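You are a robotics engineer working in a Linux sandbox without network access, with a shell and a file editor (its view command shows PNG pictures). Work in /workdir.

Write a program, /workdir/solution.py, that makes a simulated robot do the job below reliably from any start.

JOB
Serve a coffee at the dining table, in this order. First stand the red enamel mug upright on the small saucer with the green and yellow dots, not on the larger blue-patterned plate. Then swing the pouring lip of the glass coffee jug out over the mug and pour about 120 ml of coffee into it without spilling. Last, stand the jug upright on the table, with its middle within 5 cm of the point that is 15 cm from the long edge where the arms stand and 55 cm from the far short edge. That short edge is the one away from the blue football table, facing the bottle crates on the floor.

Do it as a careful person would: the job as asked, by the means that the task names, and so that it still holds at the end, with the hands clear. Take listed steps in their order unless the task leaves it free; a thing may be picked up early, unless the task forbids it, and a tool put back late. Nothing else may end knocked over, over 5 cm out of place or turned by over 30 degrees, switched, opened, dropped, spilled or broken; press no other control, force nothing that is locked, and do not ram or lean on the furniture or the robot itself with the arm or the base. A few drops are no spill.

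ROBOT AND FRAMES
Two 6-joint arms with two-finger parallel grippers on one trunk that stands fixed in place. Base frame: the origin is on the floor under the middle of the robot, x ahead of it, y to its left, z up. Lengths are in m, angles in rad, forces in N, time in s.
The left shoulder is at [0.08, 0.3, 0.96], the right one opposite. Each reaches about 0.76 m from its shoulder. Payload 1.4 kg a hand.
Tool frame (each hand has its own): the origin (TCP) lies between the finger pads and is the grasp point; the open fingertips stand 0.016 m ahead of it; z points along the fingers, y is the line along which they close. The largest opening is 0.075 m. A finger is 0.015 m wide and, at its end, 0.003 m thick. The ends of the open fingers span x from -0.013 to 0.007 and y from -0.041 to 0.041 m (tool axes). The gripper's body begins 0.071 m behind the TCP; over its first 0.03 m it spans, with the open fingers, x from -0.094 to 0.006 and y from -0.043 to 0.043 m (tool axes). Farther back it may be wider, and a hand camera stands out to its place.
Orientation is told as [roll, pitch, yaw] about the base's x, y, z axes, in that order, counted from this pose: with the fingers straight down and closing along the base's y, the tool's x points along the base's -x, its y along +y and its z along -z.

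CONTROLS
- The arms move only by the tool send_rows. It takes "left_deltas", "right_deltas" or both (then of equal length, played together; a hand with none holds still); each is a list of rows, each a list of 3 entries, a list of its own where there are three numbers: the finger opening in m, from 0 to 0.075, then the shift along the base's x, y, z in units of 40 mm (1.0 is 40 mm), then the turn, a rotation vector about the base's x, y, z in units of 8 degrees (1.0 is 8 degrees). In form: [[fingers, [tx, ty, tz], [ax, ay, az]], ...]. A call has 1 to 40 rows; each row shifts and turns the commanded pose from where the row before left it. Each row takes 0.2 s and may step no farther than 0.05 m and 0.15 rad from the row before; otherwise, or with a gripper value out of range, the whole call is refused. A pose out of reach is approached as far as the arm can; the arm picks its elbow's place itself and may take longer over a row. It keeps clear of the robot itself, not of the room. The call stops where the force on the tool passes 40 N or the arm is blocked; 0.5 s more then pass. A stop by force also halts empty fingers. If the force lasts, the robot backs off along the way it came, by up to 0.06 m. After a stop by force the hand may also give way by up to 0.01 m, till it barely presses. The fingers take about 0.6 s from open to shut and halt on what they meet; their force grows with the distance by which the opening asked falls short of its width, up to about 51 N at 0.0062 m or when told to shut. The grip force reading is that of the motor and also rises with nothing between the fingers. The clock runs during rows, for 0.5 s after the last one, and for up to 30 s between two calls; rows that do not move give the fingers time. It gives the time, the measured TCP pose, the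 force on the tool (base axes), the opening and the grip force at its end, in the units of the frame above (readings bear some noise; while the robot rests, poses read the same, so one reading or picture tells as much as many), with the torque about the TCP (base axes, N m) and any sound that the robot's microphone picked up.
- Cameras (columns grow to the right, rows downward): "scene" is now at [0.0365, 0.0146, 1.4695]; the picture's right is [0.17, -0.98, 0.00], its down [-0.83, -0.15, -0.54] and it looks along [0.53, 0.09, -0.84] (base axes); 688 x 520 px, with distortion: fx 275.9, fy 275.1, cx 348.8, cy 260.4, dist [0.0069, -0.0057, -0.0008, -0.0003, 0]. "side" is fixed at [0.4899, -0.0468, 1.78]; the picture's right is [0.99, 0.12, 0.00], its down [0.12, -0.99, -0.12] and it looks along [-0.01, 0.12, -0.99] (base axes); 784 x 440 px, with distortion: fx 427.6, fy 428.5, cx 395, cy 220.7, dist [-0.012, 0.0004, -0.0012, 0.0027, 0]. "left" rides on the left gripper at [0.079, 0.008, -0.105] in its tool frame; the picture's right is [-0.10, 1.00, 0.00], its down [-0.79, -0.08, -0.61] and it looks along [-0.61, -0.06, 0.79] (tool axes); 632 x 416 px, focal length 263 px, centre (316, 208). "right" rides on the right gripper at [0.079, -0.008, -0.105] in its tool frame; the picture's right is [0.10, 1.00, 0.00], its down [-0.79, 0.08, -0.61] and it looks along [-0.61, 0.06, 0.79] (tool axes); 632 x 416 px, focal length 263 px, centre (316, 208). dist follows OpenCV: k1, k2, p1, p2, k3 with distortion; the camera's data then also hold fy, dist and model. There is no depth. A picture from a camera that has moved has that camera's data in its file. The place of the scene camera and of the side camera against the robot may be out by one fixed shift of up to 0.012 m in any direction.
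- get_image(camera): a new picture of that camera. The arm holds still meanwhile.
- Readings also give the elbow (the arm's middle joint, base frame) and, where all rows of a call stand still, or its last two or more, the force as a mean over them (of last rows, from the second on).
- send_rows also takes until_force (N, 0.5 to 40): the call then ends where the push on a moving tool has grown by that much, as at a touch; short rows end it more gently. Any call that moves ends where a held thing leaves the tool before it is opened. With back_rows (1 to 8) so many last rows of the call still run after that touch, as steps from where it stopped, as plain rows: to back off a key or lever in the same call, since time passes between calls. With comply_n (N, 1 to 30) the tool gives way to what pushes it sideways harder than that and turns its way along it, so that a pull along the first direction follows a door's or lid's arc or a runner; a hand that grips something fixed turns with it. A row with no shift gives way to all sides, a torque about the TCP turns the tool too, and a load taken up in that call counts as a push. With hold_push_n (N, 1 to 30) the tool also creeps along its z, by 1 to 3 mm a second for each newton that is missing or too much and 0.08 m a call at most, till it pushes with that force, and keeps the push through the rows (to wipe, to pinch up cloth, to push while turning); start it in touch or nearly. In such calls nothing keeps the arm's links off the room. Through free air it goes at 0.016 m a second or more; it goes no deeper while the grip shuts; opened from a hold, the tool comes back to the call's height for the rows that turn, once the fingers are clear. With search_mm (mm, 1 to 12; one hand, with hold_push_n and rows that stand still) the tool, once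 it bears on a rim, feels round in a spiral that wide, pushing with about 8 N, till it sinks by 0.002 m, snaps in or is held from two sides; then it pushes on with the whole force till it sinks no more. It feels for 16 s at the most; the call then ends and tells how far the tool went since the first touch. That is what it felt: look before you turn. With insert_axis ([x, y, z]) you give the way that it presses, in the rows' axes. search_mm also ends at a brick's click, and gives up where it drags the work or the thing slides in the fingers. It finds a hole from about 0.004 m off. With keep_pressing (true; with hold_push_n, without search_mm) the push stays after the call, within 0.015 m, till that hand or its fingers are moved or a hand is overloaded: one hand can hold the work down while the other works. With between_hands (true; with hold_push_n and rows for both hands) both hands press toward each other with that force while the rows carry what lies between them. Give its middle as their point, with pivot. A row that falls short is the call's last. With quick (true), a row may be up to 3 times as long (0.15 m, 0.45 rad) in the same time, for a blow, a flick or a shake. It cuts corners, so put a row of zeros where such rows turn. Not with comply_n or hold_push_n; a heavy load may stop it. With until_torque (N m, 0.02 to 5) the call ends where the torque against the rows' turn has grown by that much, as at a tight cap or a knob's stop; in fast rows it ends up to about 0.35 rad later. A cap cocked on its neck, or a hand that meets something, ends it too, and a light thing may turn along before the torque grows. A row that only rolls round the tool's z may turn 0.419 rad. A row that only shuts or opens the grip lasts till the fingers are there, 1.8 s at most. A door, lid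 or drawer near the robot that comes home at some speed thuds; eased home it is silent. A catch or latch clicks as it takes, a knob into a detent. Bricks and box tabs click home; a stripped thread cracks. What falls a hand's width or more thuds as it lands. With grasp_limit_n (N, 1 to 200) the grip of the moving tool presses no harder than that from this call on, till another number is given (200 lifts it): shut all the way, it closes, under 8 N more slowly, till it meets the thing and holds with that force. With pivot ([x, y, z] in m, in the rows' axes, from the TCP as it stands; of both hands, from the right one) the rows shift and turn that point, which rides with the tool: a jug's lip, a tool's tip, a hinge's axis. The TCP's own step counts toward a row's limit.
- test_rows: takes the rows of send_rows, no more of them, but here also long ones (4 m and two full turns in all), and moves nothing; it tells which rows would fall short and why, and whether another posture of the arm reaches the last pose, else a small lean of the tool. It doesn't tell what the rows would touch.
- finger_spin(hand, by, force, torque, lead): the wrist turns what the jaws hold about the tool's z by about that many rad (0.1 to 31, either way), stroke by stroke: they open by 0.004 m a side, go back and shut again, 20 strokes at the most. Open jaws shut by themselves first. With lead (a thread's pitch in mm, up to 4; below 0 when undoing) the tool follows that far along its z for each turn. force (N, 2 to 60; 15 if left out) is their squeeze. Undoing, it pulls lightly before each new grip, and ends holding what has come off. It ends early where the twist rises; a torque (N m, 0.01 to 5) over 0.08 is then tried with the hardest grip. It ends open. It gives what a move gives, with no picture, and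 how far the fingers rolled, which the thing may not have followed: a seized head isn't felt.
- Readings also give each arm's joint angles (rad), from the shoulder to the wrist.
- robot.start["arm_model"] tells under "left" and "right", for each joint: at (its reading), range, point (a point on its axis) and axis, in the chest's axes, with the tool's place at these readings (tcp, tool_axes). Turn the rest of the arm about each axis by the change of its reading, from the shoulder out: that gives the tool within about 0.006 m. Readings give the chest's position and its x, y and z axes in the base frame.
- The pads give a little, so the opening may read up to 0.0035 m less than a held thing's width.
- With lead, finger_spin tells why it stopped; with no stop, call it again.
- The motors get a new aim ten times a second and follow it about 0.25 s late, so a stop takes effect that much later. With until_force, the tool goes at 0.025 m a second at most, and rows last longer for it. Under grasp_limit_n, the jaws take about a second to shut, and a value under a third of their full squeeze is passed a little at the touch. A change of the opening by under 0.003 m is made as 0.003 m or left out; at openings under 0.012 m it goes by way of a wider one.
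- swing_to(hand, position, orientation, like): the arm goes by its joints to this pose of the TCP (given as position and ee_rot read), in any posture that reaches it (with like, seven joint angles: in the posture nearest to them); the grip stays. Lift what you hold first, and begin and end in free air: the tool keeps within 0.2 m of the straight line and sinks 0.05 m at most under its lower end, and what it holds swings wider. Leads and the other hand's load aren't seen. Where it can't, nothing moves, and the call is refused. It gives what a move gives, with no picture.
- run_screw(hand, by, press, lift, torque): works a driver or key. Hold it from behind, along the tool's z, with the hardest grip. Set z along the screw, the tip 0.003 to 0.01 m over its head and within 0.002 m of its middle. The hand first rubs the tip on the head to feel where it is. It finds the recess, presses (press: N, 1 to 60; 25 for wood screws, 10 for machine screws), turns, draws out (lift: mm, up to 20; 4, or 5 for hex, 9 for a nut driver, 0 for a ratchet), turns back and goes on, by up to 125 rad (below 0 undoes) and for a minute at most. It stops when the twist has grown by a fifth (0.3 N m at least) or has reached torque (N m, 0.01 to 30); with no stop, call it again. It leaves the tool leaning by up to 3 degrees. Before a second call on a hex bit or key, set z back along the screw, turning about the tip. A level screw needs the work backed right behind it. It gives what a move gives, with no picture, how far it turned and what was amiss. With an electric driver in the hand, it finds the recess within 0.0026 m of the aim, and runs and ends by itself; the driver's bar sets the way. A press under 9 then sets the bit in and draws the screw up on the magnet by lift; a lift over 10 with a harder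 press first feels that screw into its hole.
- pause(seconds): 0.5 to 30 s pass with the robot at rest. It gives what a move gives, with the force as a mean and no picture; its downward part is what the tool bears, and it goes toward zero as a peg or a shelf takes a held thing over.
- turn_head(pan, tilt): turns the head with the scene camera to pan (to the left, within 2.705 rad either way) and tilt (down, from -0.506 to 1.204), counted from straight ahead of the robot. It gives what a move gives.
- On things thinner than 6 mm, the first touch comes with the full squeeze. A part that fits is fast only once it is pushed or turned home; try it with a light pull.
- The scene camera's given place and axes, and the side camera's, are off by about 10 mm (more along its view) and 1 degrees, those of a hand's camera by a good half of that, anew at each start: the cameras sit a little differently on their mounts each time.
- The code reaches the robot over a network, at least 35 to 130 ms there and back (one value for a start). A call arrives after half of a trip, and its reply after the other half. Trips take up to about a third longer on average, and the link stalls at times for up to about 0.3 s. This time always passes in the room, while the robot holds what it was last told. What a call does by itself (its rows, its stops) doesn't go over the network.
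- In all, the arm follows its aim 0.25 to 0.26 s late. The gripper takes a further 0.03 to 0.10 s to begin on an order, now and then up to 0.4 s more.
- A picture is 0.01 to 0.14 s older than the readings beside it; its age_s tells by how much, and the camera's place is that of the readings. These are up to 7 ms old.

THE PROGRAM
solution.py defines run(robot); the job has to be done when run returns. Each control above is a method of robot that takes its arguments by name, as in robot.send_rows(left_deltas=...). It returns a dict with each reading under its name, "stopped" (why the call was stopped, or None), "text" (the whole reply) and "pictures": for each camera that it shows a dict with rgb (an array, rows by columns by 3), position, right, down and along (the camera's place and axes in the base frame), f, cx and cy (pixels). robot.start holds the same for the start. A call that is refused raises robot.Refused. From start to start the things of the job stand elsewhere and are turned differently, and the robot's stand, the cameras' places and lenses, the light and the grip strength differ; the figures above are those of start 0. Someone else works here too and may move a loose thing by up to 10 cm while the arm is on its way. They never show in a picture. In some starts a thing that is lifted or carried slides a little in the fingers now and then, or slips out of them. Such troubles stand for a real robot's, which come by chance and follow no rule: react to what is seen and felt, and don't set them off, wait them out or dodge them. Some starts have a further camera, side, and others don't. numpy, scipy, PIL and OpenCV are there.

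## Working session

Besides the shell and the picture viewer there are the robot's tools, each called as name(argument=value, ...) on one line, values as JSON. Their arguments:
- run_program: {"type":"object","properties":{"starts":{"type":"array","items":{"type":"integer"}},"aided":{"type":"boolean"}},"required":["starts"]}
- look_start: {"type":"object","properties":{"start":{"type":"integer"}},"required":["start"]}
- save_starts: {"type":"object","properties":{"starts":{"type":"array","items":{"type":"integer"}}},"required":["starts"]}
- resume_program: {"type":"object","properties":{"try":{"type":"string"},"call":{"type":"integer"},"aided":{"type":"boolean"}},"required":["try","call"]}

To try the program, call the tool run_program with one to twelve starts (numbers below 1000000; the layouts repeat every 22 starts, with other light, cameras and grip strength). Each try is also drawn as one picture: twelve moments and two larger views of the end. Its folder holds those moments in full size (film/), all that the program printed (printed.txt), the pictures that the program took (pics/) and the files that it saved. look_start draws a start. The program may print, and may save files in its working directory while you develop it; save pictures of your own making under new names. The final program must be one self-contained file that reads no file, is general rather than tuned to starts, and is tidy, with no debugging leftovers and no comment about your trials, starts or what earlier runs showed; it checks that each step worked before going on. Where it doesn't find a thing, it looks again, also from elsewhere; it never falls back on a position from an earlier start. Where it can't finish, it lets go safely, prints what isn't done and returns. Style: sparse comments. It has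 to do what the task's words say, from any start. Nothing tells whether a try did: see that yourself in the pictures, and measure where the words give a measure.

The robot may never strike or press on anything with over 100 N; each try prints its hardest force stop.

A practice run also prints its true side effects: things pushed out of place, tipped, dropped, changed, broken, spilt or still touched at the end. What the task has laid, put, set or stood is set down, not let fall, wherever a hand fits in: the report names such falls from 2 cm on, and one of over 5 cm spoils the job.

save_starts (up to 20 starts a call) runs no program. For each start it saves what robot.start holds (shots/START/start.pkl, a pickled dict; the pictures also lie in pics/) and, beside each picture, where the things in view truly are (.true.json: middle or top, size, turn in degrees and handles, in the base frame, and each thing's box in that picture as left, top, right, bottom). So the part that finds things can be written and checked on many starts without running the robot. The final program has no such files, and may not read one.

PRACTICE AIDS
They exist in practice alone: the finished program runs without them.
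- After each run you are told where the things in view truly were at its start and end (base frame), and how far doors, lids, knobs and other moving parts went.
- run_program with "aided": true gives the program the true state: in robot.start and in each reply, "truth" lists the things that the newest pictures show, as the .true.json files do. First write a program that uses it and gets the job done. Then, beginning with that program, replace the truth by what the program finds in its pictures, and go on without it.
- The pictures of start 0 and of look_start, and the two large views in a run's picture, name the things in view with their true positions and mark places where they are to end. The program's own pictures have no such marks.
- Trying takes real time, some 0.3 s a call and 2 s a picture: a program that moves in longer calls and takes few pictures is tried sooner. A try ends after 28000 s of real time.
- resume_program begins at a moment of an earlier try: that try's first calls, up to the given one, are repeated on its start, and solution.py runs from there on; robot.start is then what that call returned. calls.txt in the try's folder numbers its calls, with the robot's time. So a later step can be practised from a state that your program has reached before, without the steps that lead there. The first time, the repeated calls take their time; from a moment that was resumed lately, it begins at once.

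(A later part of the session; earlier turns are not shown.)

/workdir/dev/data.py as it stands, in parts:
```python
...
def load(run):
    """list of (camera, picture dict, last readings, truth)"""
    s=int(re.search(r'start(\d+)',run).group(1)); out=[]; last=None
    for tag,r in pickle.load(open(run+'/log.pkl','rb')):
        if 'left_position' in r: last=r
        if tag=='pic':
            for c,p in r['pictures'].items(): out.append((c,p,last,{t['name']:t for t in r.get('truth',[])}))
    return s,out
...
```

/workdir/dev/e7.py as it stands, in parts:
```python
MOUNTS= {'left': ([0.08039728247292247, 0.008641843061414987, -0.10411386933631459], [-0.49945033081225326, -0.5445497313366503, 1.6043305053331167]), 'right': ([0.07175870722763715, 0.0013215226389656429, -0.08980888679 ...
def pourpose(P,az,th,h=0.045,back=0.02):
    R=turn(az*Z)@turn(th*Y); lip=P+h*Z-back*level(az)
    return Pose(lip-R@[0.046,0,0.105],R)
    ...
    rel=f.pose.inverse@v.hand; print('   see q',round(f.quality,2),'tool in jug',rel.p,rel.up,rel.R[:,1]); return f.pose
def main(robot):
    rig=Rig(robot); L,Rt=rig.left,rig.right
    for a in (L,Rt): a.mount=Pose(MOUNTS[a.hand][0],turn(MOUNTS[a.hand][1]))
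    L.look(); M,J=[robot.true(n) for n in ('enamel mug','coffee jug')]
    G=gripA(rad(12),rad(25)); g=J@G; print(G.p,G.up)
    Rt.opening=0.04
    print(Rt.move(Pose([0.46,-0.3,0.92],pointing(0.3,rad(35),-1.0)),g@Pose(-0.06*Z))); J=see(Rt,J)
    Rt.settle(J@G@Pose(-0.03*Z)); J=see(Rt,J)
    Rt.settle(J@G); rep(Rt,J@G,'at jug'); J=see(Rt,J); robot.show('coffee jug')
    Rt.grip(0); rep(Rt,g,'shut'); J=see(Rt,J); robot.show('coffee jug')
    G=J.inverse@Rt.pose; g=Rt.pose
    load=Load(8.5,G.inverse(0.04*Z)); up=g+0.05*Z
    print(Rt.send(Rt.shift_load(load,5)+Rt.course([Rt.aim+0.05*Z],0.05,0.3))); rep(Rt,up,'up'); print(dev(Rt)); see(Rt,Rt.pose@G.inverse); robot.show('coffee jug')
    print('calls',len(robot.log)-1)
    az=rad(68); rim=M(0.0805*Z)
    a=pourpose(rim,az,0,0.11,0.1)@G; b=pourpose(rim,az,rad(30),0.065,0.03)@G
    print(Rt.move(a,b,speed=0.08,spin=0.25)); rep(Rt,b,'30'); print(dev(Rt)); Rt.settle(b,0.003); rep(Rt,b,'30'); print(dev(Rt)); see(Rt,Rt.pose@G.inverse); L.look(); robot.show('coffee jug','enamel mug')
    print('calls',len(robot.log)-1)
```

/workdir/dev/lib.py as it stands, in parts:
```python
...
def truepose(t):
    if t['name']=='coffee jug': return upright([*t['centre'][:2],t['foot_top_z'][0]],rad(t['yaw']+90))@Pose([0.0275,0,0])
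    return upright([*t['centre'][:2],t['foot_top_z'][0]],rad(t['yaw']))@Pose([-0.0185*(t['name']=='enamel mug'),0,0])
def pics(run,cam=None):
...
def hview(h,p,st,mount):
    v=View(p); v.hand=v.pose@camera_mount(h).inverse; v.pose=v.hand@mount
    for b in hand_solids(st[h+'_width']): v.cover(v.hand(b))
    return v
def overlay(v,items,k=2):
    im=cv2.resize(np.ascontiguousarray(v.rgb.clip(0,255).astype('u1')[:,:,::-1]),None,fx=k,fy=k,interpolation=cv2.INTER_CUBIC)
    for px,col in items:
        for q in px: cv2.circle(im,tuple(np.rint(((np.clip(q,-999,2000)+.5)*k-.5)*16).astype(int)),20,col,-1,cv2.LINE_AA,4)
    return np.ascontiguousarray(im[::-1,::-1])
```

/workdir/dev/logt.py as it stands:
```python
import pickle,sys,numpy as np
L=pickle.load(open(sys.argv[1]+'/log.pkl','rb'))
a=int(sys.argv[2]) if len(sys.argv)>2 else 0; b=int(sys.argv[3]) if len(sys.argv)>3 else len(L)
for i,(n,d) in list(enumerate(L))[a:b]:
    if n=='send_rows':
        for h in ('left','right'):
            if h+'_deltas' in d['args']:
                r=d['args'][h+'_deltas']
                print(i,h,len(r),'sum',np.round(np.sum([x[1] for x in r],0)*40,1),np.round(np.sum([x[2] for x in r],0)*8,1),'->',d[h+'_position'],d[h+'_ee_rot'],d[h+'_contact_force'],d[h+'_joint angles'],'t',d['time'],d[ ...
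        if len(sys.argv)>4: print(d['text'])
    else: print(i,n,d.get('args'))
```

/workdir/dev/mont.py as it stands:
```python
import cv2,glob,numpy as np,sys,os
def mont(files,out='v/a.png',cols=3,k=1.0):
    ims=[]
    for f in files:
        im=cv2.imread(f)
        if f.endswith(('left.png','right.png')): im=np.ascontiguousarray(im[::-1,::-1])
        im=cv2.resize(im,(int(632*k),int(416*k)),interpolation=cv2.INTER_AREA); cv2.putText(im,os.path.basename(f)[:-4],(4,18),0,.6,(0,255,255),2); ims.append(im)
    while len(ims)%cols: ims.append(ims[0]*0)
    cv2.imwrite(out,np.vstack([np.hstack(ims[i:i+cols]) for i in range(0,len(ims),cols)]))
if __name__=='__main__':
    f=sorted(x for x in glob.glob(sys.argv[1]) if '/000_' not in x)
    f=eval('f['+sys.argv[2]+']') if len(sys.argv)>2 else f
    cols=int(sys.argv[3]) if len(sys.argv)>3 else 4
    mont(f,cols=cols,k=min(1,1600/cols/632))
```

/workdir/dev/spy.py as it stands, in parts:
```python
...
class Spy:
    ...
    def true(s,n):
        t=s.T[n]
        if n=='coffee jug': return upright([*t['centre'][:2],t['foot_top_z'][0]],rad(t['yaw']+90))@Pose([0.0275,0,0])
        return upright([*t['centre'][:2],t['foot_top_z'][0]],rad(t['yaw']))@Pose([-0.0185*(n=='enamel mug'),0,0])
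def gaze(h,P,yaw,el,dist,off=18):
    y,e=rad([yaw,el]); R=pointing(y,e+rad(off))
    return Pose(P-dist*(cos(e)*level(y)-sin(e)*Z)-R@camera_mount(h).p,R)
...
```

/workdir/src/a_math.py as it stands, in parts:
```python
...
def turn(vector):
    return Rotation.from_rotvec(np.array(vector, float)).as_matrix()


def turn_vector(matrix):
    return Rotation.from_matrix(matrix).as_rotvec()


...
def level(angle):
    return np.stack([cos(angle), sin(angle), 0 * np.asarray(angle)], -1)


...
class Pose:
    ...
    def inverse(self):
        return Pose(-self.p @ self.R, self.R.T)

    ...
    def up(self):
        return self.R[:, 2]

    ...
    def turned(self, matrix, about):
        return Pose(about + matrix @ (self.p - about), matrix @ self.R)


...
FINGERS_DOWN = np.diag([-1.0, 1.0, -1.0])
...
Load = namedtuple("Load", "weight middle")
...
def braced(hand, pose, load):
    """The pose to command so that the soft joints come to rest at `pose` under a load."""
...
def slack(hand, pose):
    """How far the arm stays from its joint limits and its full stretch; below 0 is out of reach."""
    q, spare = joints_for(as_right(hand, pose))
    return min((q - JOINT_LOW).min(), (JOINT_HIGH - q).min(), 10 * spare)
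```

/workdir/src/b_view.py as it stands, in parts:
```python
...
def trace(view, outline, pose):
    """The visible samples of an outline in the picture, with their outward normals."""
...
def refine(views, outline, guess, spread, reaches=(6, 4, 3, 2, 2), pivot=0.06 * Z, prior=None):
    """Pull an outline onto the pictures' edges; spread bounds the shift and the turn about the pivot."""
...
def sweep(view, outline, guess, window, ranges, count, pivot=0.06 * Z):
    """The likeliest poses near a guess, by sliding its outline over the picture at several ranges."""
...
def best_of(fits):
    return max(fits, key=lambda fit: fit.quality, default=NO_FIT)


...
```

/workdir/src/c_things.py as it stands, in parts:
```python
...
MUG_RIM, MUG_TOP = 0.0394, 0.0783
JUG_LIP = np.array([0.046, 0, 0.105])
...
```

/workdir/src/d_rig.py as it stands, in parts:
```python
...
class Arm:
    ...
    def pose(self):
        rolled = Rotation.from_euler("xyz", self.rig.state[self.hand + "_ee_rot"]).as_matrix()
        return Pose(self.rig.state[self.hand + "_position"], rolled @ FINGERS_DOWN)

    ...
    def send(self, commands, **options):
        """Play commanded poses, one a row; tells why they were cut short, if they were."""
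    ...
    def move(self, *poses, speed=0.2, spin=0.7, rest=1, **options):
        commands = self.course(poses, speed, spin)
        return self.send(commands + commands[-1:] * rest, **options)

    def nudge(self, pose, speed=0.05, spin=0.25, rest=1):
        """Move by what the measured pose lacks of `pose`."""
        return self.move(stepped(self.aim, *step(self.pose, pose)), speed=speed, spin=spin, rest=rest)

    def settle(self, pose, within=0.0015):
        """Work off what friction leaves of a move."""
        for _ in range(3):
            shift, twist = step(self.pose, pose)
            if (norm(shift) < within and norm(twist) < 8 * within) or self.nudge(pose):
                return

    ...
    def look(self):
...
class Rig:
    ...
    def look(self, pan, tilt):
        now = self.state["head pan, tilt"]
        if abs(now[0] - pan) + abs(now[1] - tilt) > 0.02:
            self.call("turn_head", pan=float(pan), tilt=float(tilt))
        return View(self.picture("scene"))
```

View /workdir/v/a.png

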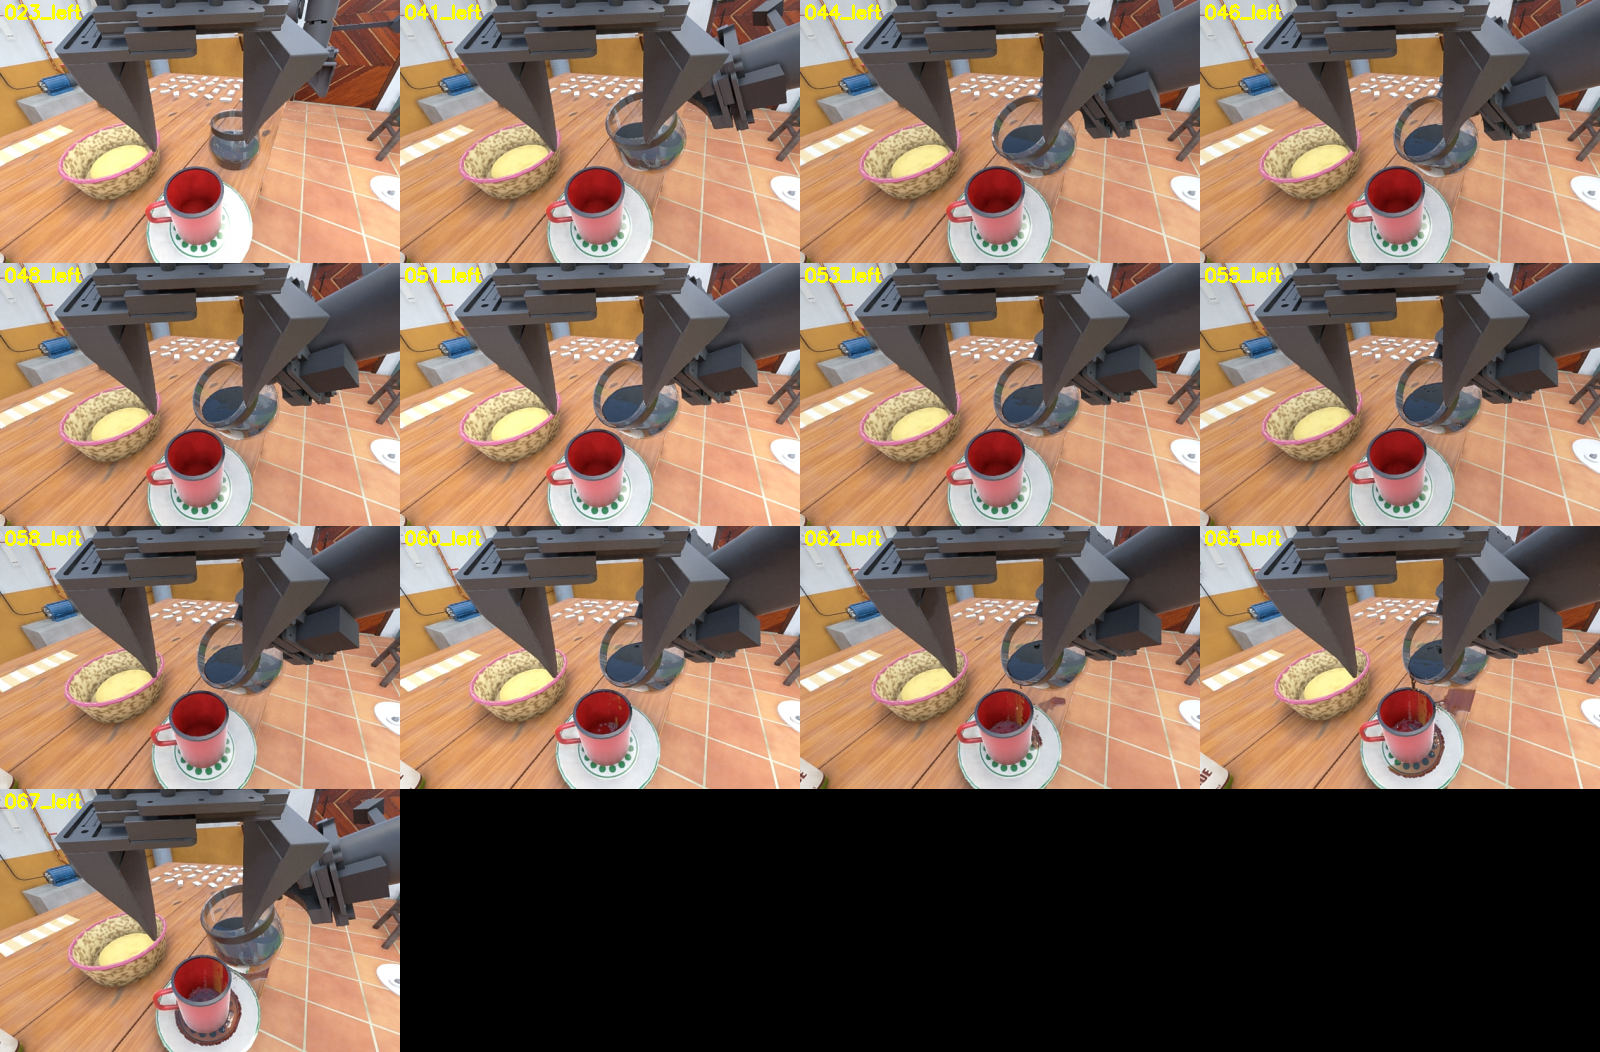

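```bash
cd /workdir; python3 - <<'E'
import cv2,numpy as np,pickle
ims=[]
for n in (58,60,62,65,67):
    im=cv2.imread(f'runs/018_start1/pics/0{n}_left.png')[::-1,::-1]
    ims.append(cv2.resize(np.ascontiguousarray(im[140:410,250:470]),None,fx=2.4,fy=2.4,interpolation=cv2.INTER_CUBIC))
ims.append(ims[0]*0)
cv2.imwrite('v/a.png',np.vstack([np.hstack(ims[:3]),np.hstack(ims[3:])]))
L=pickle.load(open('runs/018_start1/log.pkl','rb'))
for n,d in L:
    if n=='send_rows': print(d['time'],d['left_position'],d['left_ee_rot'],d['left_contact_force'],d['left_joint angles'],d['right_position'])
print(L[-4][1]['text']); print(L[-2][1]['text']); print(L[-1][1]['truth'][:3]); print(L[-1][1].keys())
E
```

```text
27.4 [0.5194, 0.1115, 0.9661] [0.012, -0.354, -0.955] [-6.2, 1.8, -2.5] [0.375, 0.846, 0.0, 0.672, 1.316, 1.391, -0.55] [0.5013, -0.2009, 0.8714]
29.1 [0.5195, 0.1116, 0.9661] [0.012, -0.354, -0.955] [-6.7, 2.0, -2.7] [0.375, 0.846, 0.0, 0.67, 1.316, 1.389, -0.55] [0.525, -0.1857, 0.8758]
30.1 [0.5195, 0.1116, 0.9661] [0.012, -0.354, -0.955] [-6.5, 1.5, -2.0] [0.375, 0.846, 0.0, 0.67, 1.316, 1.389, -0.55] [0.5246, -0.1846, 0.8736]
31.9 [0.5196, 0.1116, 0.9661] [0.012, -0.354, -0.955] [-6.6, 1.1, -2.3] [0.375, 0.846, 0.0, 0.67, 1.316, 1.389, -0.55] [0.5489, -0.1709, 0.8715]
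32.9 [0.5196, 0.1117, 0.9661] [0.012, -0.354, -0.955] [-5.6, 1.8, -2.4] [0.375, 0.846, 0.0, 0.67, 1.316, 1.389, -0.55] [0.5479, -0.1706, 0.8672]
33.9 [0.5197, 0.1117, 0.9661] [0.012, -0.356, -0.955] [-5.1, 1.2, -1.9] [0.375, 0.846, 0.0, 0.67, 1.316, 1.389, -0.55] [0.5484, -0.1704, 0.8654]
35.7 [0.5197, 0.1118, 0.9662] [0.012, -0.356, -0.955] [-2.0, -0.7, -1.2] [0.374, 0.846, 0.0, 0.67, 1.316, 1.389, -0.55] [0.5491, -0.1704, 0.8672]
42.3 [0.52, 0.1118, 0.9657] [0.012, -0.354, -0.953] [-3.3, 0.4, -0.3] [0.374, 0.848, 0.0, 0.67, 1.316, 1.389, -0.55] [0.4915, -0.0722, 0.9823]
43.7 [0.52, 0.1119, 0.9656] [0.012, -0.354, -0.953] [-1.5, -0.4, 0.2] [0.374, 0.848, 0.0, 0.67, 1.316, 1.389, -0.55] [0.4894, -0.0695, 0.9702]
48.1 [0.5201, 0.112, 0.9655] [0.012, -0.354, -0.953] [-2.4, 0.7, -0.4] [0.374, 0.848, 0.0, 0.67, 1.316, 1.389, -0.55] [0.5093, -0.0357, 0.9779]
50.5 [0.5201, 0.1121, 0.9654] [0.012, -0.354, -0.953] [-2.2, 0.1, -0.1] [0.374, 0.848, 0.0, 0.67, 1.316, 1.389, -0.55] [0.5096, -0.0314, 0.9799]
52.8 [0.5202, 0.1121, 0.9654] [0.012, -0.354, -0.953] [-2.4, 0.1, 0.3] [0.374, 0.848, 0.0, 0.67, 1.316, 1.389, -0.55] [0.5111, -0.0239, 0.983]
54.5 [0.5202, 0.1122, 0.9653] [0.012, -0.354, -0.953] [-1.8, 0.8, 0.0] [0.374, 0.848, 0.0, 0.67, 1.316, 1.389, -0.55] [0.5123, -0.022, 0.9851]
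56.1 [0.5202, 0.1122, 0.9653] [0.012, -0.354, -0.953] [-3.5, 0.6, -0.4] [0.374, 0.848, 0.0, 0.67, 1.316, 1.389, -0.55] [0.5138, -0.0193, 0.9876]
57.9 [0.5208, 0.1135, 0.9655] [0.014, -0.354, -0.951] [-2.2, 0.0, -0.4] [0.37, 0.848, 0.0, 0.67, 1.316, 1.391, -0.55] [0.5142, -0.017, 0.9903]
59.6 [0.5217, 0.1146, 0.9656] [0.018, -0.354, -0.951] [-2.3, 1.9, -0.7] [0.368, 0.848, 0.0, 0.67, 1.314, 1.393, -0.552] [0.5163, -0.0143, 0.9931]
61.2 [0.5237, 0.1177, 0.9656] [0.026, -0.352, -0.949] [-0.9, 0.9, 0.0] [0.365, 0.848, 0.0, 0.67, 1.311, 1.401, -0.553] [0.5187, -0.0099, 0.9953]
63.0 [0.5246, 0.1191, 0.9658] [0.032, -0.351, -0.949] [-2.2, 1.3, -0.1] [0.363, 0.848, 0.0, 0.67, 1.311, 1.405, -0.555] [0.5194, -0.0081, 0.9987]
64.7 [0.5257, 0.1214, 0.9655] [0.037, -0.349, -0.948] [-0.5, 3.1, 0.1] [0.36, 0.848, 0.0, 0.67, 1.309, 1.412, -0.557] [0.5209, -0.005, 1.0009]
68.4 [0.5245, 0.1167, 0.9657] [0.026, -0.359, -0.957] [-1.5, 1.8, 0.3] [0.363, 0.848, 0.0, 0.67, 1.307, 1.396, -0.56] [0.497, -0.0529, 0.9641]
time: 64.7
left_position: [0.5257, 0.1214, 0.9655]
left_ee_rot: [0.037, -0.349, -0.948]
left_contact_force: [-0.5, 3.1, 0.1]
left_mean force: [-1.09, 2.22, 0.07]
left_ft_torque: [-0.16, -0.01, 0.0]
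left_width: 0.0748
left_gripper_force: 0.1
left_joint angles: [0.36, 0.848, 0.0, 0.67, 1.309, 1.412, -0.557]
left_elbow: [0.2641, 0.2231, 1.134]
right_position: [0.5209, -0.005, 1.0009]
right_ee_rot: [-0.792, 0.788, 1.765]
right_contact_force: [-4.6, -9.7, -7.4]
right_mean force: [-5.63, -10.95, -7.48]
right_ft_torque: [-0.04, -0.05, 0.16]
right_width: 0.0166
right_gripper_force: 53.1
right_joint angles: [0.871, 0.845, 0.0, 1.033, 0.808, 2.557, -1.485]
right_elbow: [0.2, -0.134, 1.1351]
right joints allow a turn about the tool's z of: [0.175, -0.524]
chest position: [0.0, -0.0001, 0.96]
chest axes: [[1.0, 0.0, -0.0001], [0.0, 1.0, 0.0], [0.0001, 0.0, 1.0]]
head pan, tilt: [-0.096, 0.965]
time: 68.4
left_position: [0.5245, 0.1167, 0.9657]
left_ee_rot: [0.026, -0.359, -0.957]
left_contact_force: [-1.5, 1.8, 0.3]
left_mean force: [-1.41, 1.49, -0.43]
left_ft_torque: [0.07, -0.11, 0.01]
left_width: 0.075
left_gripper_force: 0.0
left_joint angles: [0.363, 0.848, 0.0, 0.67, 1.307, 1.396, -0.56]
left_elbow: [0.264, 0.2222, 1.1339]
right_position: [0.497, -0.0529, 0.9641]
right_ee_rot: [-1.171, 0.183, 1.586]
right_contact_force: [2.9, 4.7, -6.3]
right_mean force: [3.84, 6.02, -6.74]
right_ft_torque: [-0.42, 0.14, -0.04]
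right_width: 0.0166
right_gripper_force: 53.4
right_joint angles: [0.815, 0.463, 0.0, 1.92, -0.239, 2.36, -1.34]
right_elbow: [0.155, -0.2001, 1.196]
right joints allow a turn about the tool's z of: [3.316, -0.698]
chest position: [0.0, -0.0001, 0.96]
chest axes: [[1.0, 0.0, -0.0001], [0.0, 1.0, 0.0], [0.0001, 0.0, 1.0]]
head pan, tilt: [-0.096, 0.965]
[{'name': 'enamel mug', 'centre': [0.568, 0.096, 0.807], 'size': [0.115, 0.078, 0.078], 'yaw': 40.0, 'tilt': 0, 'foot_top_z': [0.768, 0.846]}, {'name': 'painted saucer', 'centre': [0.551, 0.085, 0.772], 'size': [0.16, 0.152, 0.024], 'yaw': -96.0, 'tilt': 0, 'foot_top_z': [0.76, 0.784]}, {'name': 'coffee jug', 'centre': [0.518, -0.024, 0.889], 'size': [0.118, 0.173, 0.105], 'yaw': -22.0, 'tilt': 22, 'foot_top_z': [0.804, 0.973]}]
dict_keys(['stopped', 'text', 'taken', 'truth', 'pictures', 'args'])
```

View /workdir/v/a.png

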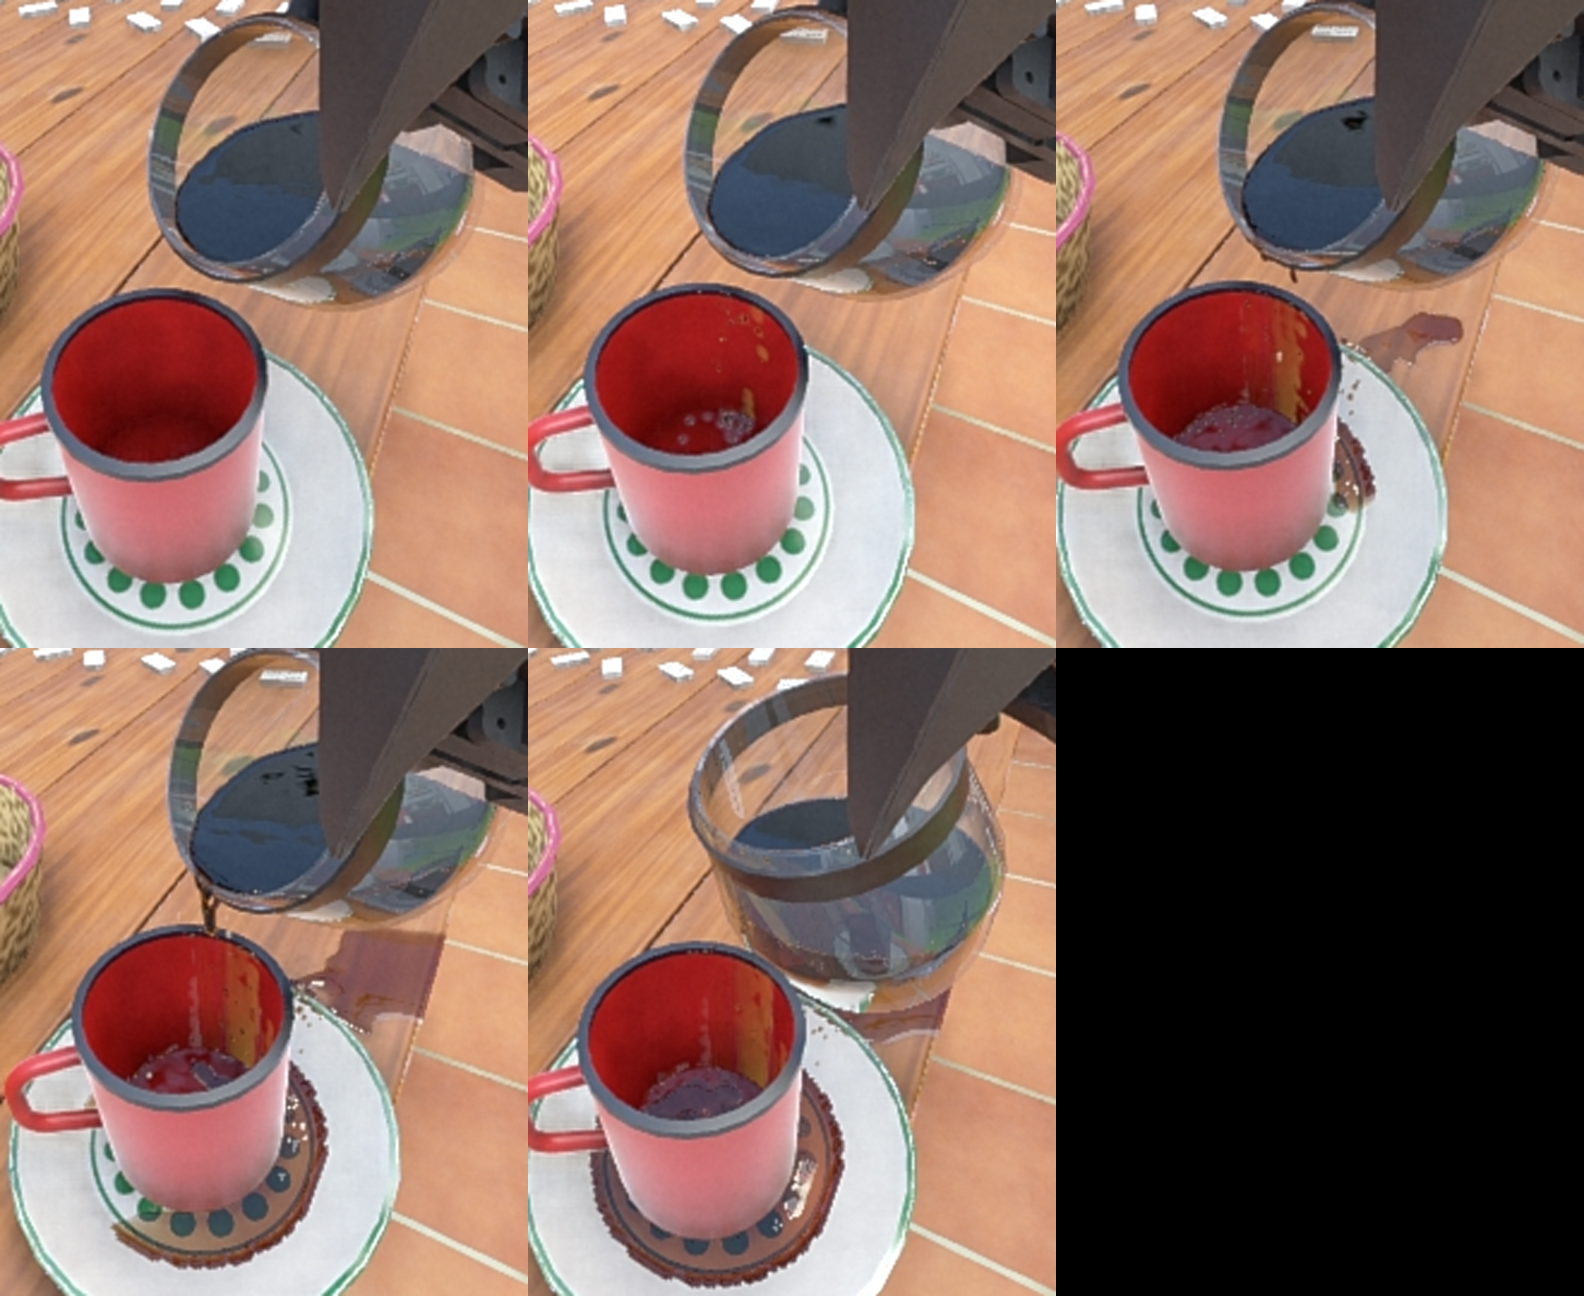

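View /workdir/runs/018_start1/film.png

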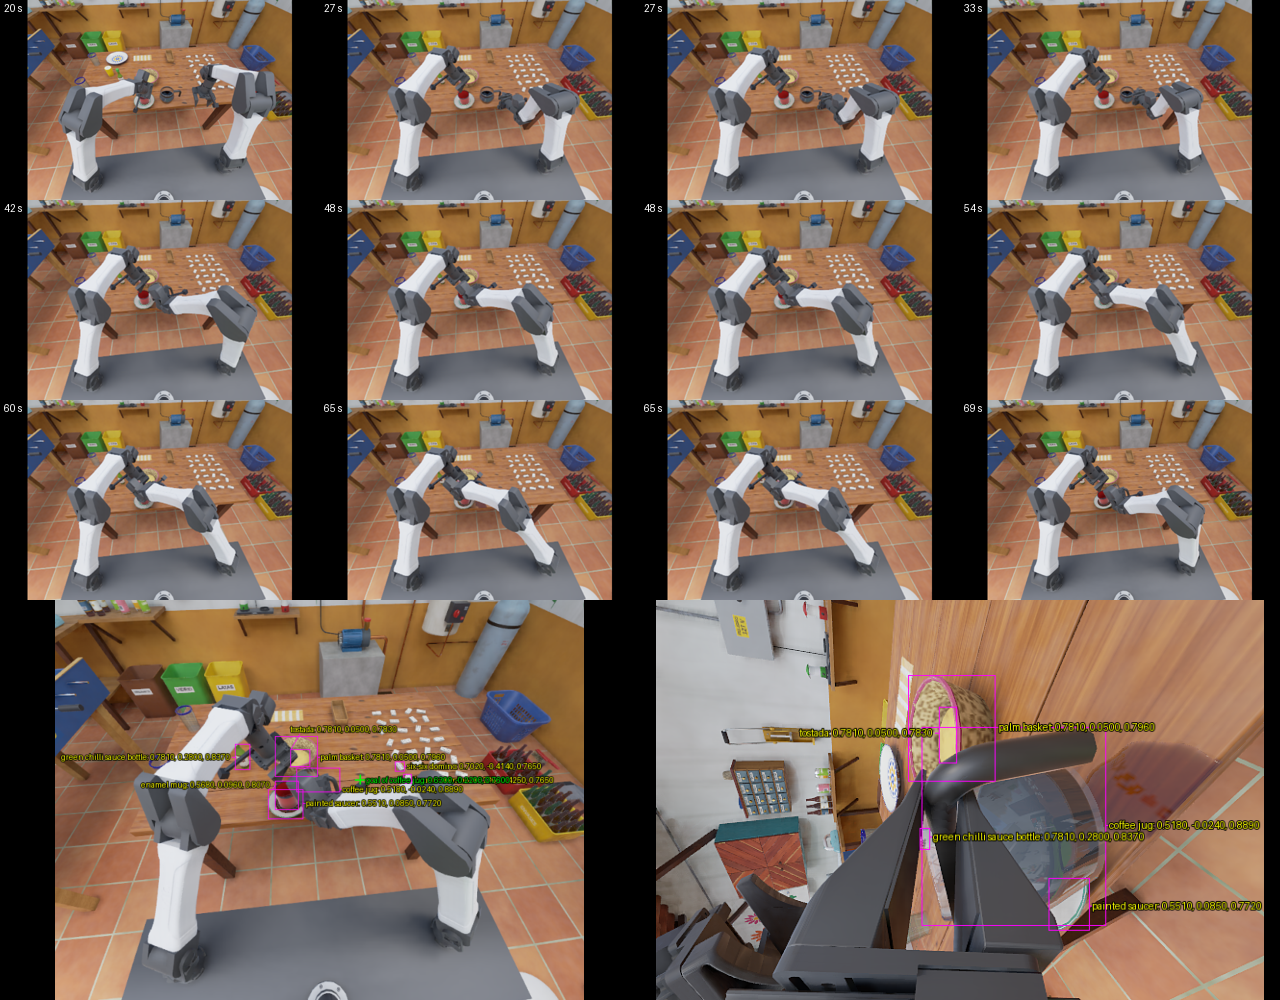

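```bash
cd /workdir; cat > /tmp/t.py <<'E'
exec(open('dev/lib.py').read())
from scipy.optimize import brentq
MO={'left': ([0.08039728247292247, 0.008641843061414987, -0.10411386933631459], [-0.49945033081225326, -0.5445497313366503, 1.6043305053331167])}
mt=Pose(MO['left'][0],turn(MO['left'][1]))
G=Pose([-0.08183298407133427, -0.00011149027584600457, 0.09417402607195247],turn([-0.28324777747279256, 2.1979289452598514, -1.6189544749959222]))
ims=[]
for c,p,st,T in pics('runs/018_start1','left')[1:]:
    v=hview('left',p,st,mt)
    M0=truepose(T['enamel mug']); sp=[.04]*3+[.1]*3
    M=best_of([refine([v],mug_outline,g,sp) for g in [M0]+sweep(v,mug_outline,M0,40,np.arange(-.02,.021,.01),4)])
    tool=Pose(st['right_position'],Rotation.from_euler('xyz',st['right_ee_rot']).as_matrix()@FINGERS_DOWN); J0=tool@G.inverse
    t=T['coffee jug']; Rj=turn(rad(t['yaw']+90)*Z)@turn(rad(t['tilt'])*Y); Jt=Pose(t['centre'],Rj)@Pose([0.0275,0,-0.0525])
    corr=Pose(M.pose.p-M0.p)
    J=best_of([refine([v],jug_body,g,[.03]*3+[.03]*3) for g in [corr@J0]+sweep(v,jug_body,corr@J0,40,np.arange(-.02,.021,.01),4)])
    rim=MUG_TOP*Z
    print(t['tilt'],'mug q %.2f'%M.quality,(M.pose.p-M0.p)*1000,'jug q %.2f'%J.quality,'lip-mug: kin',np.round((J0(JUG_LIP)-M0(rim))*1000),'true',np.round((Jt(JUG_LIP)-M0(rim))*1000),'seen',np.round((J.pose(JUG_LIP)-M.pose(rim))*1000),'tilt seen %.1f'%np.degrees(np.arccos(J.pose.up@M.pose.up)))
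    ims.append(overlay(v,[(trace(v,mug_outline,M.pose).pixels,(0,255,0)),(trace(v,jug_body,J.pose).pixels,(0,255,255))])[250:830,480:960])
cv2.imwrite('v/a.png',np.hstack([ims[0],ims[2],ims[4],ims[7]]))
E
python3 /tmp/t.py
```

```text
26 mug q 0.74 [-3.1138  2.0132  0.2529] jug q 0.60 lip-mug: kin [-21. -40.  75.] true [-13. -44.  62.] seen [-10. -50.  58.] tilt seen 27.1
39 mug q 0.73 [-3.0252  1.8897  0.0867] jug q 0.53 lip-mug: kin [ -6. -19.  58.] true [  4. -26.  43.] seen [  3. -29.  47.] tilt seen 35.7
43 mug q 0.73 [-3.061   1.9419  0.257 ] jug q 0.60 lip-mug: kin [ -7. -20.  52.] true [  2. -27.  38.] seen [  4. -35.  37.] tilt seen 41.0
47 mug q 0.73 [-3.0351  1.9525  0.2115] jug q 0.56 lip-mug: kin [ -8. -18.  49.] true [  2. -25.  35.] seen [  3. -29.  37.] tilt seen 44.1
49 mug q 0.73 [-3.116   1.9605  0.3011] jug q 0.58 lip-mug: kin [ -9. -19.  48.] true [  2. -26.  34.] seen [  2. -30.  36.] tilt seen 45.7
51 mug q 0.73 [-2.9955  1.8933  0.2173] jug q 0.59 lip-mug: kin [ -9. -20.  46.] true [  2. -27.  33.] seen [  2. -30.  34.] tilt seen 49.3
53 mug q 0.72 [-3.6734  0.6397 -0.013 ] jug q 0.57 lip-mug: kin [ -9. -21.  46.] true [  3. -29.  33.] seen [  2. -31.  33.] tilt seen 52.1
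55 mug q 0.74 [-3.806  -0.5109  0.4279] jug q 0.61 lip-mug: kin [ -8. -21.  46.] true [  3. -29.  32.] seen [  2. -31.  32.] tilt seen 54.1
57 mug q 0.72 [-4.2717 -1.2421  0.5646] jug q 0.59 lip-mug: kin [ -7. -20.  46.] true [  4. -29.  32.] seen [  3. -31.  32.] tilt seen 56.2
59 mug q 0.71 [-4.0474 -1.2809  0.7565] jug q 0.57 lip-mug: kin [ -8. -22.  46.] true [  3. -30.  33.] seen [  4. -34.  31.] tilt seen 58.6
61 mug q 0.62 [-3.3808 -2.8504 -0.116 ] jug q 0.56 lip-mug: kin [ -7. -22.  46.] true [  4. -30.  32.] seen [  4. -34.  31.] tilt seen 60.0
22 mug q 0.61 [-2.442  -3.1811 -1.4969] jug q 0.63 lip-mug: kin [-10. -24.  78.] true [ -3. -27.  64.] seen [ -2. -28.  64.] tilt seen 21.1
```

View /workdir/v/a.png

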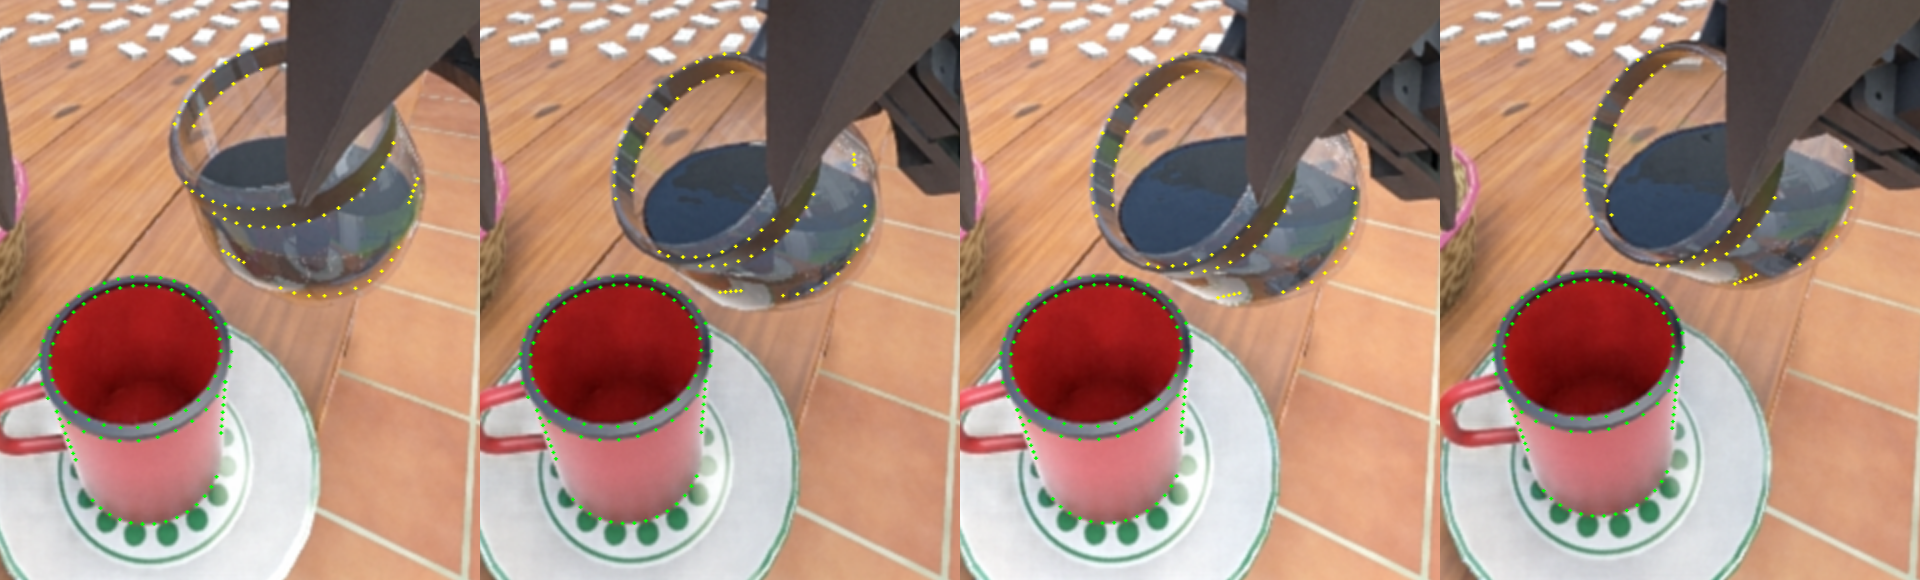

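```bash
cd /workdir; sed -n 17,42p runs/018_start1/calls.txt | cut -c1-120; grep '^G' runs/018_start1/printed.txt; python3 - <<'E'
s=open('dev/e7.py').read()
head=s[:s.index('def main')]
g=[l for l in open('runs/018_start1/printed.txt') if l.startswith('G ')][0]
import re
a=[eval(x) for x in re.findall(r'\[[^\]]*\]',g)]
open('dev/pourlib.py','w').write(head+'''
def P6(a): return Pose(a[0],turn(a[1]))
def S6(p): return [p.p.round(5).tolist(),turn_vector(p.R).round(5).tolist()]
def watch(L,Rt,G,M0,J0=None):
    v=L.look(); M=best_of([refine([v],mug_outline,g,[.04]*3+[.1]*3) for g in [M0]+sweep(v,mug_outline,M0,40,np.arange(-.02,.021,.01),4)])
    J0=J0 or Rt.pose@G.inverse
    J=best_of([refine([v],jug_body,g,[.03]*3+[.03]*3) for g in [J0]+sweep(v,jug_body,J0,40,np.arange(-.02,.021,.01),4)])
    print('   watch q %.2f %.2f'%(M.quality,J.quality),'lip-mug',np.round((J.pose(JUG_LIP)-M.pose(MUG_TOP*Z))*1000),'tilt %.1f'%np.degrees(np.arccos(J.pose.up[2])))
    return M.pose,J.pose
def truelip(robot):
    t=robot.T['coffee jug']; Jt=Pose(t['centre'],turn(rad(t['yaw']+90)*Z)@turn(rad(t['tilt'])*Y))@Pose([0.0275,0,-0.0525])
    print('   true lip-mug',np.round((Jt(JUG_LIP)-robot.true('enamel mug')(MUG_TOP*Z))*1000),'tilt',t['tilt'])
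def hh(th): return np.interp(th,[25,40,48,55,65,75],[0.09,0.07,0.061,0.054,0.045,0.04])
''')
open('dev/e9.py','w').write(open('dev/pourlib.py').read()+f'''
def main(robot):
    rig=Rig(robot); L,Rt=rig.left,rig.right
    for a in (L,Rt): a.mount=P6(MOUNTS[a.hand])
    G=P6({a[:2]}); Rt.aim=P6({a[2:]}); Rt.load=Load(8.5,G.inverse(0.04*Z)); Rt.command=braced('right',Rt.aim,Rt.load); Rt.opening=0
    L.look(); M=robot.true('enamel mug'); az=rad(68); rim=M(0.0805*Z)
    w=gaze('left',rim,-70,48,0.31); print(slack('left',w)); L.move(w); L.settle(w)
    b=pourpose(rim,az,rad(45),hh(45)+0.012,0.01)@G
    Rt.nudge(b,speed=0.04,spin=0.15,rest=3)
    for _ in range(2):
        M,J=watch(L,Rt,G,M); truelip(robot)
        want=M(0.0805*Z)+hh(45)*Z-0.005*level(az); Rt.move(Rt.aim+(want-J(JUG_LIP)),speed=0.03,rest=2)
    M,J=watch(L,Rt,G,M); truelip(robot)
    print('calls',len(robot.log)-1); print('STATE',[S6(G),S6(Rt.aim),S6(Rt.pose),S6(M),S6(J)])
    pour(rig,robot,G,M,J,[(45,0),(54,0.6),(67,0.8),(67,2.0),(48,0.6),(45,0.4)])
def pour(rig,robot,G,M,J,profile):
    L,Rt=rig.left,rig.right; az=rad(68); A=Rt.aim; lip=(A@G.inverse)(JUG_LIP); th0=profile[0][0]
    T=np.cumsum([p[1] for p in profile]); c=[]
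    for t in np.arange(0.2,T[-1]+0.01,0.2):
        th=np.interp(t,T,[p[0] for p in profile])
        Rt.aim=A.turned(turn(rad(th-th0)*level(az+pi/2)),lip)+(hh(th)-hh(th0))*Z
        c.append(braced('right',Rt.aim,Rt.load))
    print(Rt.send(c)); watch(L,Rt,G,M,J); truelip(robot)
    Rt.send(c[-1:]*5); L.look()
''')
E
./mk e9
```

```text
17 22.7 s send_rows
18 22.8 s get_image
19 27.4 s send_rows
20 27.4 s get_image
21 29.1 s send_rows
22 30.1 s send_rows
23 30.2 s get_image
24 31.9 s send_rows
25 32.9 s send_rows
26 33.9 s send_rows
27 34.0 s get_image
28 35.7 s send_rows
29 35.8 s get_image
30 42.3 s send_rows
31 43.7 s send_rows
32 43.7 s get_image
33 43.9 s get_image
34 48.1 s send_rows
35 48.2 s get_image
36 50.5 s send_rows
37 50.5 s get_image
38 52.8 s send_rows
39 52.8 s get_image
40 54.5 s send_rows
41 54.5 s get_image
42 56.1 s send_rows
G [-0.08183298407133427, -0.00011149027584600457, 0.09417402607195247] [-0.28324777747279256, 2.1979289452598514, -1.6189544749959222] aim [0.4892830844670864, -0.0677723982987841, 0.9563533619671898] [-1.7556982496475424, 1.3845026821663906, -1.1934329761051272]
```

resume_program(try="018_start1", call=33, aided=true)

```text
start 1: the program ran to its end; ended at 61 s after 13 calls; force stops 0; side effects: coffee maker jug tipped; spilled 116 ml or g; coffee maker jug is still touched; something was spilt; picture: runs/019_start1/film.png
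truly, at the start (base frame, m): enamel mug middle [0.534, 0.272, 0.799], turned 64.0 degrees; painted saucer middle [0.551, 0.085, 0.772], turned -96.0 degrees; coffee jug middle [0.558, -0.121, 0.812], turned -1.0 degrees; dining table top [0.9, -0.05, 0.76], turned 0.0 degrees; four-six domino middle [0.623, -0.425, 0.765], turned 146.0 degrees; blank-one domino middle [0.628, -0.506, 0.765], turned -111.0 degrees; six-six domino middle [0.702, -0.414, 0.765], turned -169.0 degrees; one-three domino middle [0.71, -0.498, 0.765], turned 95.0 degrees; green chilli sauce bottle middle [0.781, 0.28, 0.837], turned -90.0 degrees; one-two domino middle [0.636, -0.586, 0.765], turned 72.0 degrees; blank-two domino middle [0.785, -0.418, 0.765], turned 143.0 degrees; blue-rimmed glass middle [0.725, 0.57, 0.818], turned 10.0 degrees; two-five domino middle [0.713, -0.583, 0.765], turned 116.0 degrees
truly, at the end (base frame, m): enamel mug middle [0.568, 0.093, 0.807], turned 42.0 degrees; painted saucer middle [0.551, 0.085, 0.772], turned -96.0 degrees; coffee jug middle [0.513, -0.044, 0.876], turned -30.0 degrees; dining table top [0.9, -0.05, 0.76], turned 0.0 degrees; palm basket middle [0.781, 0.05, 0.796], turned 0.0 degrees; tostada middle [0.781, 0.05, 0.783], turned 180.0 degrees; tostada middle [0.781, 0.05, 0.779], turned 0.0 degrees; tostada middle [0.781, 0.05, 0.775], turned 36.0 degrees; tostada middle [0.781, 0.05, 0.771], turned -144.0 degrees; tostada middle [0.781, 0.05, 0.767], turned 144.0 degrees; green chilli sauce bottle middle [0.781, 0.28, 0.837], turned -90.0 degrees; four-six domino middle [0.623, -0.425, 0.765], turned 146.0 degrees
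-0.1282659942813087
   watch q 0.60 0.26 lip-mug [-25.  12.  90.] tilt 42.9
   true lip-mug [  0. -58.  22.] tilt 72
   watch q 0.59 0.25 lip-mug [23. -5. 57.] tilt 39.2
   true lip-mug [ 24. -69.  12.] tilt 71
   watch q 0.56 0.29 lip-mug [ 3.  6. 57.] tilt 40.3
   true lip-mug [  1. -71.   1.] tilt 73
calls 9
STATE [[[-0.08183, -0.00011, 0.09417], [-0.28325, 2.19793, -1.61895]], [[0.51064, -0.03568, 0.97813], [-2.0808, 1.369, -1.35895]], [[0.5174, -0.0326, 0.9952], [-1.99334, 1.37621, -1.36218]], [[0.553, 0.07686, 0.76504], [-0.04864, 0.02981, 0.73245]], [[0.52101, -0.00971, 0.85004], [-0.41539, 0.62171, 1.1726]]]
right hand out of reach, approached as far as the arm can
   watch q 0.52 0.22 lip-mug [  1. -23.  62.] tilt 45.4
   true lip-mug [ -9. -98.  17.] tilt 92
```

```bash
cd /workdir; cat runs/019_start1/printed.txt | cut -c1-200; python3 dev/logt.py runs/019_start1; python3 dev/mont.py 'runs/019_start1/pics/*left.png' : 3
```

```text
-0.1282659942813087
   watch q 0.60 0.26 lip-mug [-25.  12.  90.] tilt 42.9
   true lip-mug [  0. -58.  22.] tilt 72
   watch q 0.59 0.25 lip-mug [23. -5. 57.] tilt 39.2
   true lip-mug [ 24. -69.  12.] tilt 71
   watch q 0.56 0.29 lip-mug [ 3.  6. 57.] tilt 40.3
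   true lip-mug [  1. -71.   1.] tilt 73
calls 9
STATE [[[-0.08183, -0.00011, 0.09417], [-0.28325, 2.19793, -1.61895]], [[0.51064, -0.03568, 0.97813], [-2.0808, 1.369, -1.35895]], [[0.5174, -0.0326, 0.9952], [-1.99334, 1.37621, -1.36218]], [[0.553, 
right hand out of reach, approached as far as the arm can
   watch q 0.52 0.22 lip-mug [  1. -23.  62.] tilt 45.4
   true lip-mug [ -9. -98.  17.] tilt 92
0 start None
1 pic {'camera': 'left'}
2 left 5 sum [-4.6 52.9 50. ] [ -3.6  -1.2 -15.7] -> [0.5163, 0.1579, 1.0025] [0.0, -0.401, -1.189] [8.1, -2.2, 1.8] [0.26, 0.846, 0.0, 0.515, 1.532, 1.253, -0.888] t 45.4 None
3 left 3 sum [-1.   7.  13.3] [-1.  -0.4 -1.9] -> [0.5142, 0.1611, 1.0028] [-0.009, -0.406, -1.199] [2.3, -1.3, 0.2] [0.251, 0.831, 0.0, 0.541, 1.531, 1.237, -0.909] t 46.4 None
4 right 18 sum [17.4 41.5 33.2] [-20.1  10.9  -3.2] -> [0.5151, -0.0209, 1.0155] [-0.998, 0.513, 1.635] [-3.5, -6.0, -6.3] [0.85, 0.618, 0.0, 1.381, 0.429, 2.468, -1.426] t 50.6 None
5 pic {'camera': 'left'}
6 right 12 sum [ 24.9 -15.1 -21.3] [ 0.2 -0.4 -0. ] -> [0.5374, -0.0346, 1.0034] [-1.021, 0.52, 1.614] [-1.3, 0.4, -2.7] [0.798, 0.646, 0.0, 1.41, 0.311, 2.454, -1.496] t 53.9 None
7 pic {'camera': 'left'}
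8 right 9 sum [-25.4  -0.1   6.4] [-0.2  0.3 -0. ] -> [0.5174, -0.0326, 0.9952] [-0.995, 0.529, 1.641] [3.5, 3.7, -5.4] [0.829, 0.609, 0.0, 1.485, 0.319, 2.461, -1.463] t 56.5 None
9 pic {'camera': 'left'}
10 right 22 sum [ 0. -0.  0.] [0. 0. 0.] -> [0.5248, -0.0138, 1.0214] [-0.787, 0.831, 1.747] [-5.9, -8.9, -3.9] [0.859, 0.852, 0.0, 0.955, 0.899, 2.59, -1.499] t 58.8 None
11 pic {'camera': 'left'}
12 right 7 sum [ -7.4 -15.6 -42.9] [18.3 -5.4  3.3] -> [0.5145, -0.0211, 0.9677] [-0.96, 0.586, 1.684] [3.2, 6.1, -4.6] [0.85, 0.674, 0.0, 1.487, 0.293, 2.473, -1.489] t 61.0 None
13 pic {'camera': 'left'}
```

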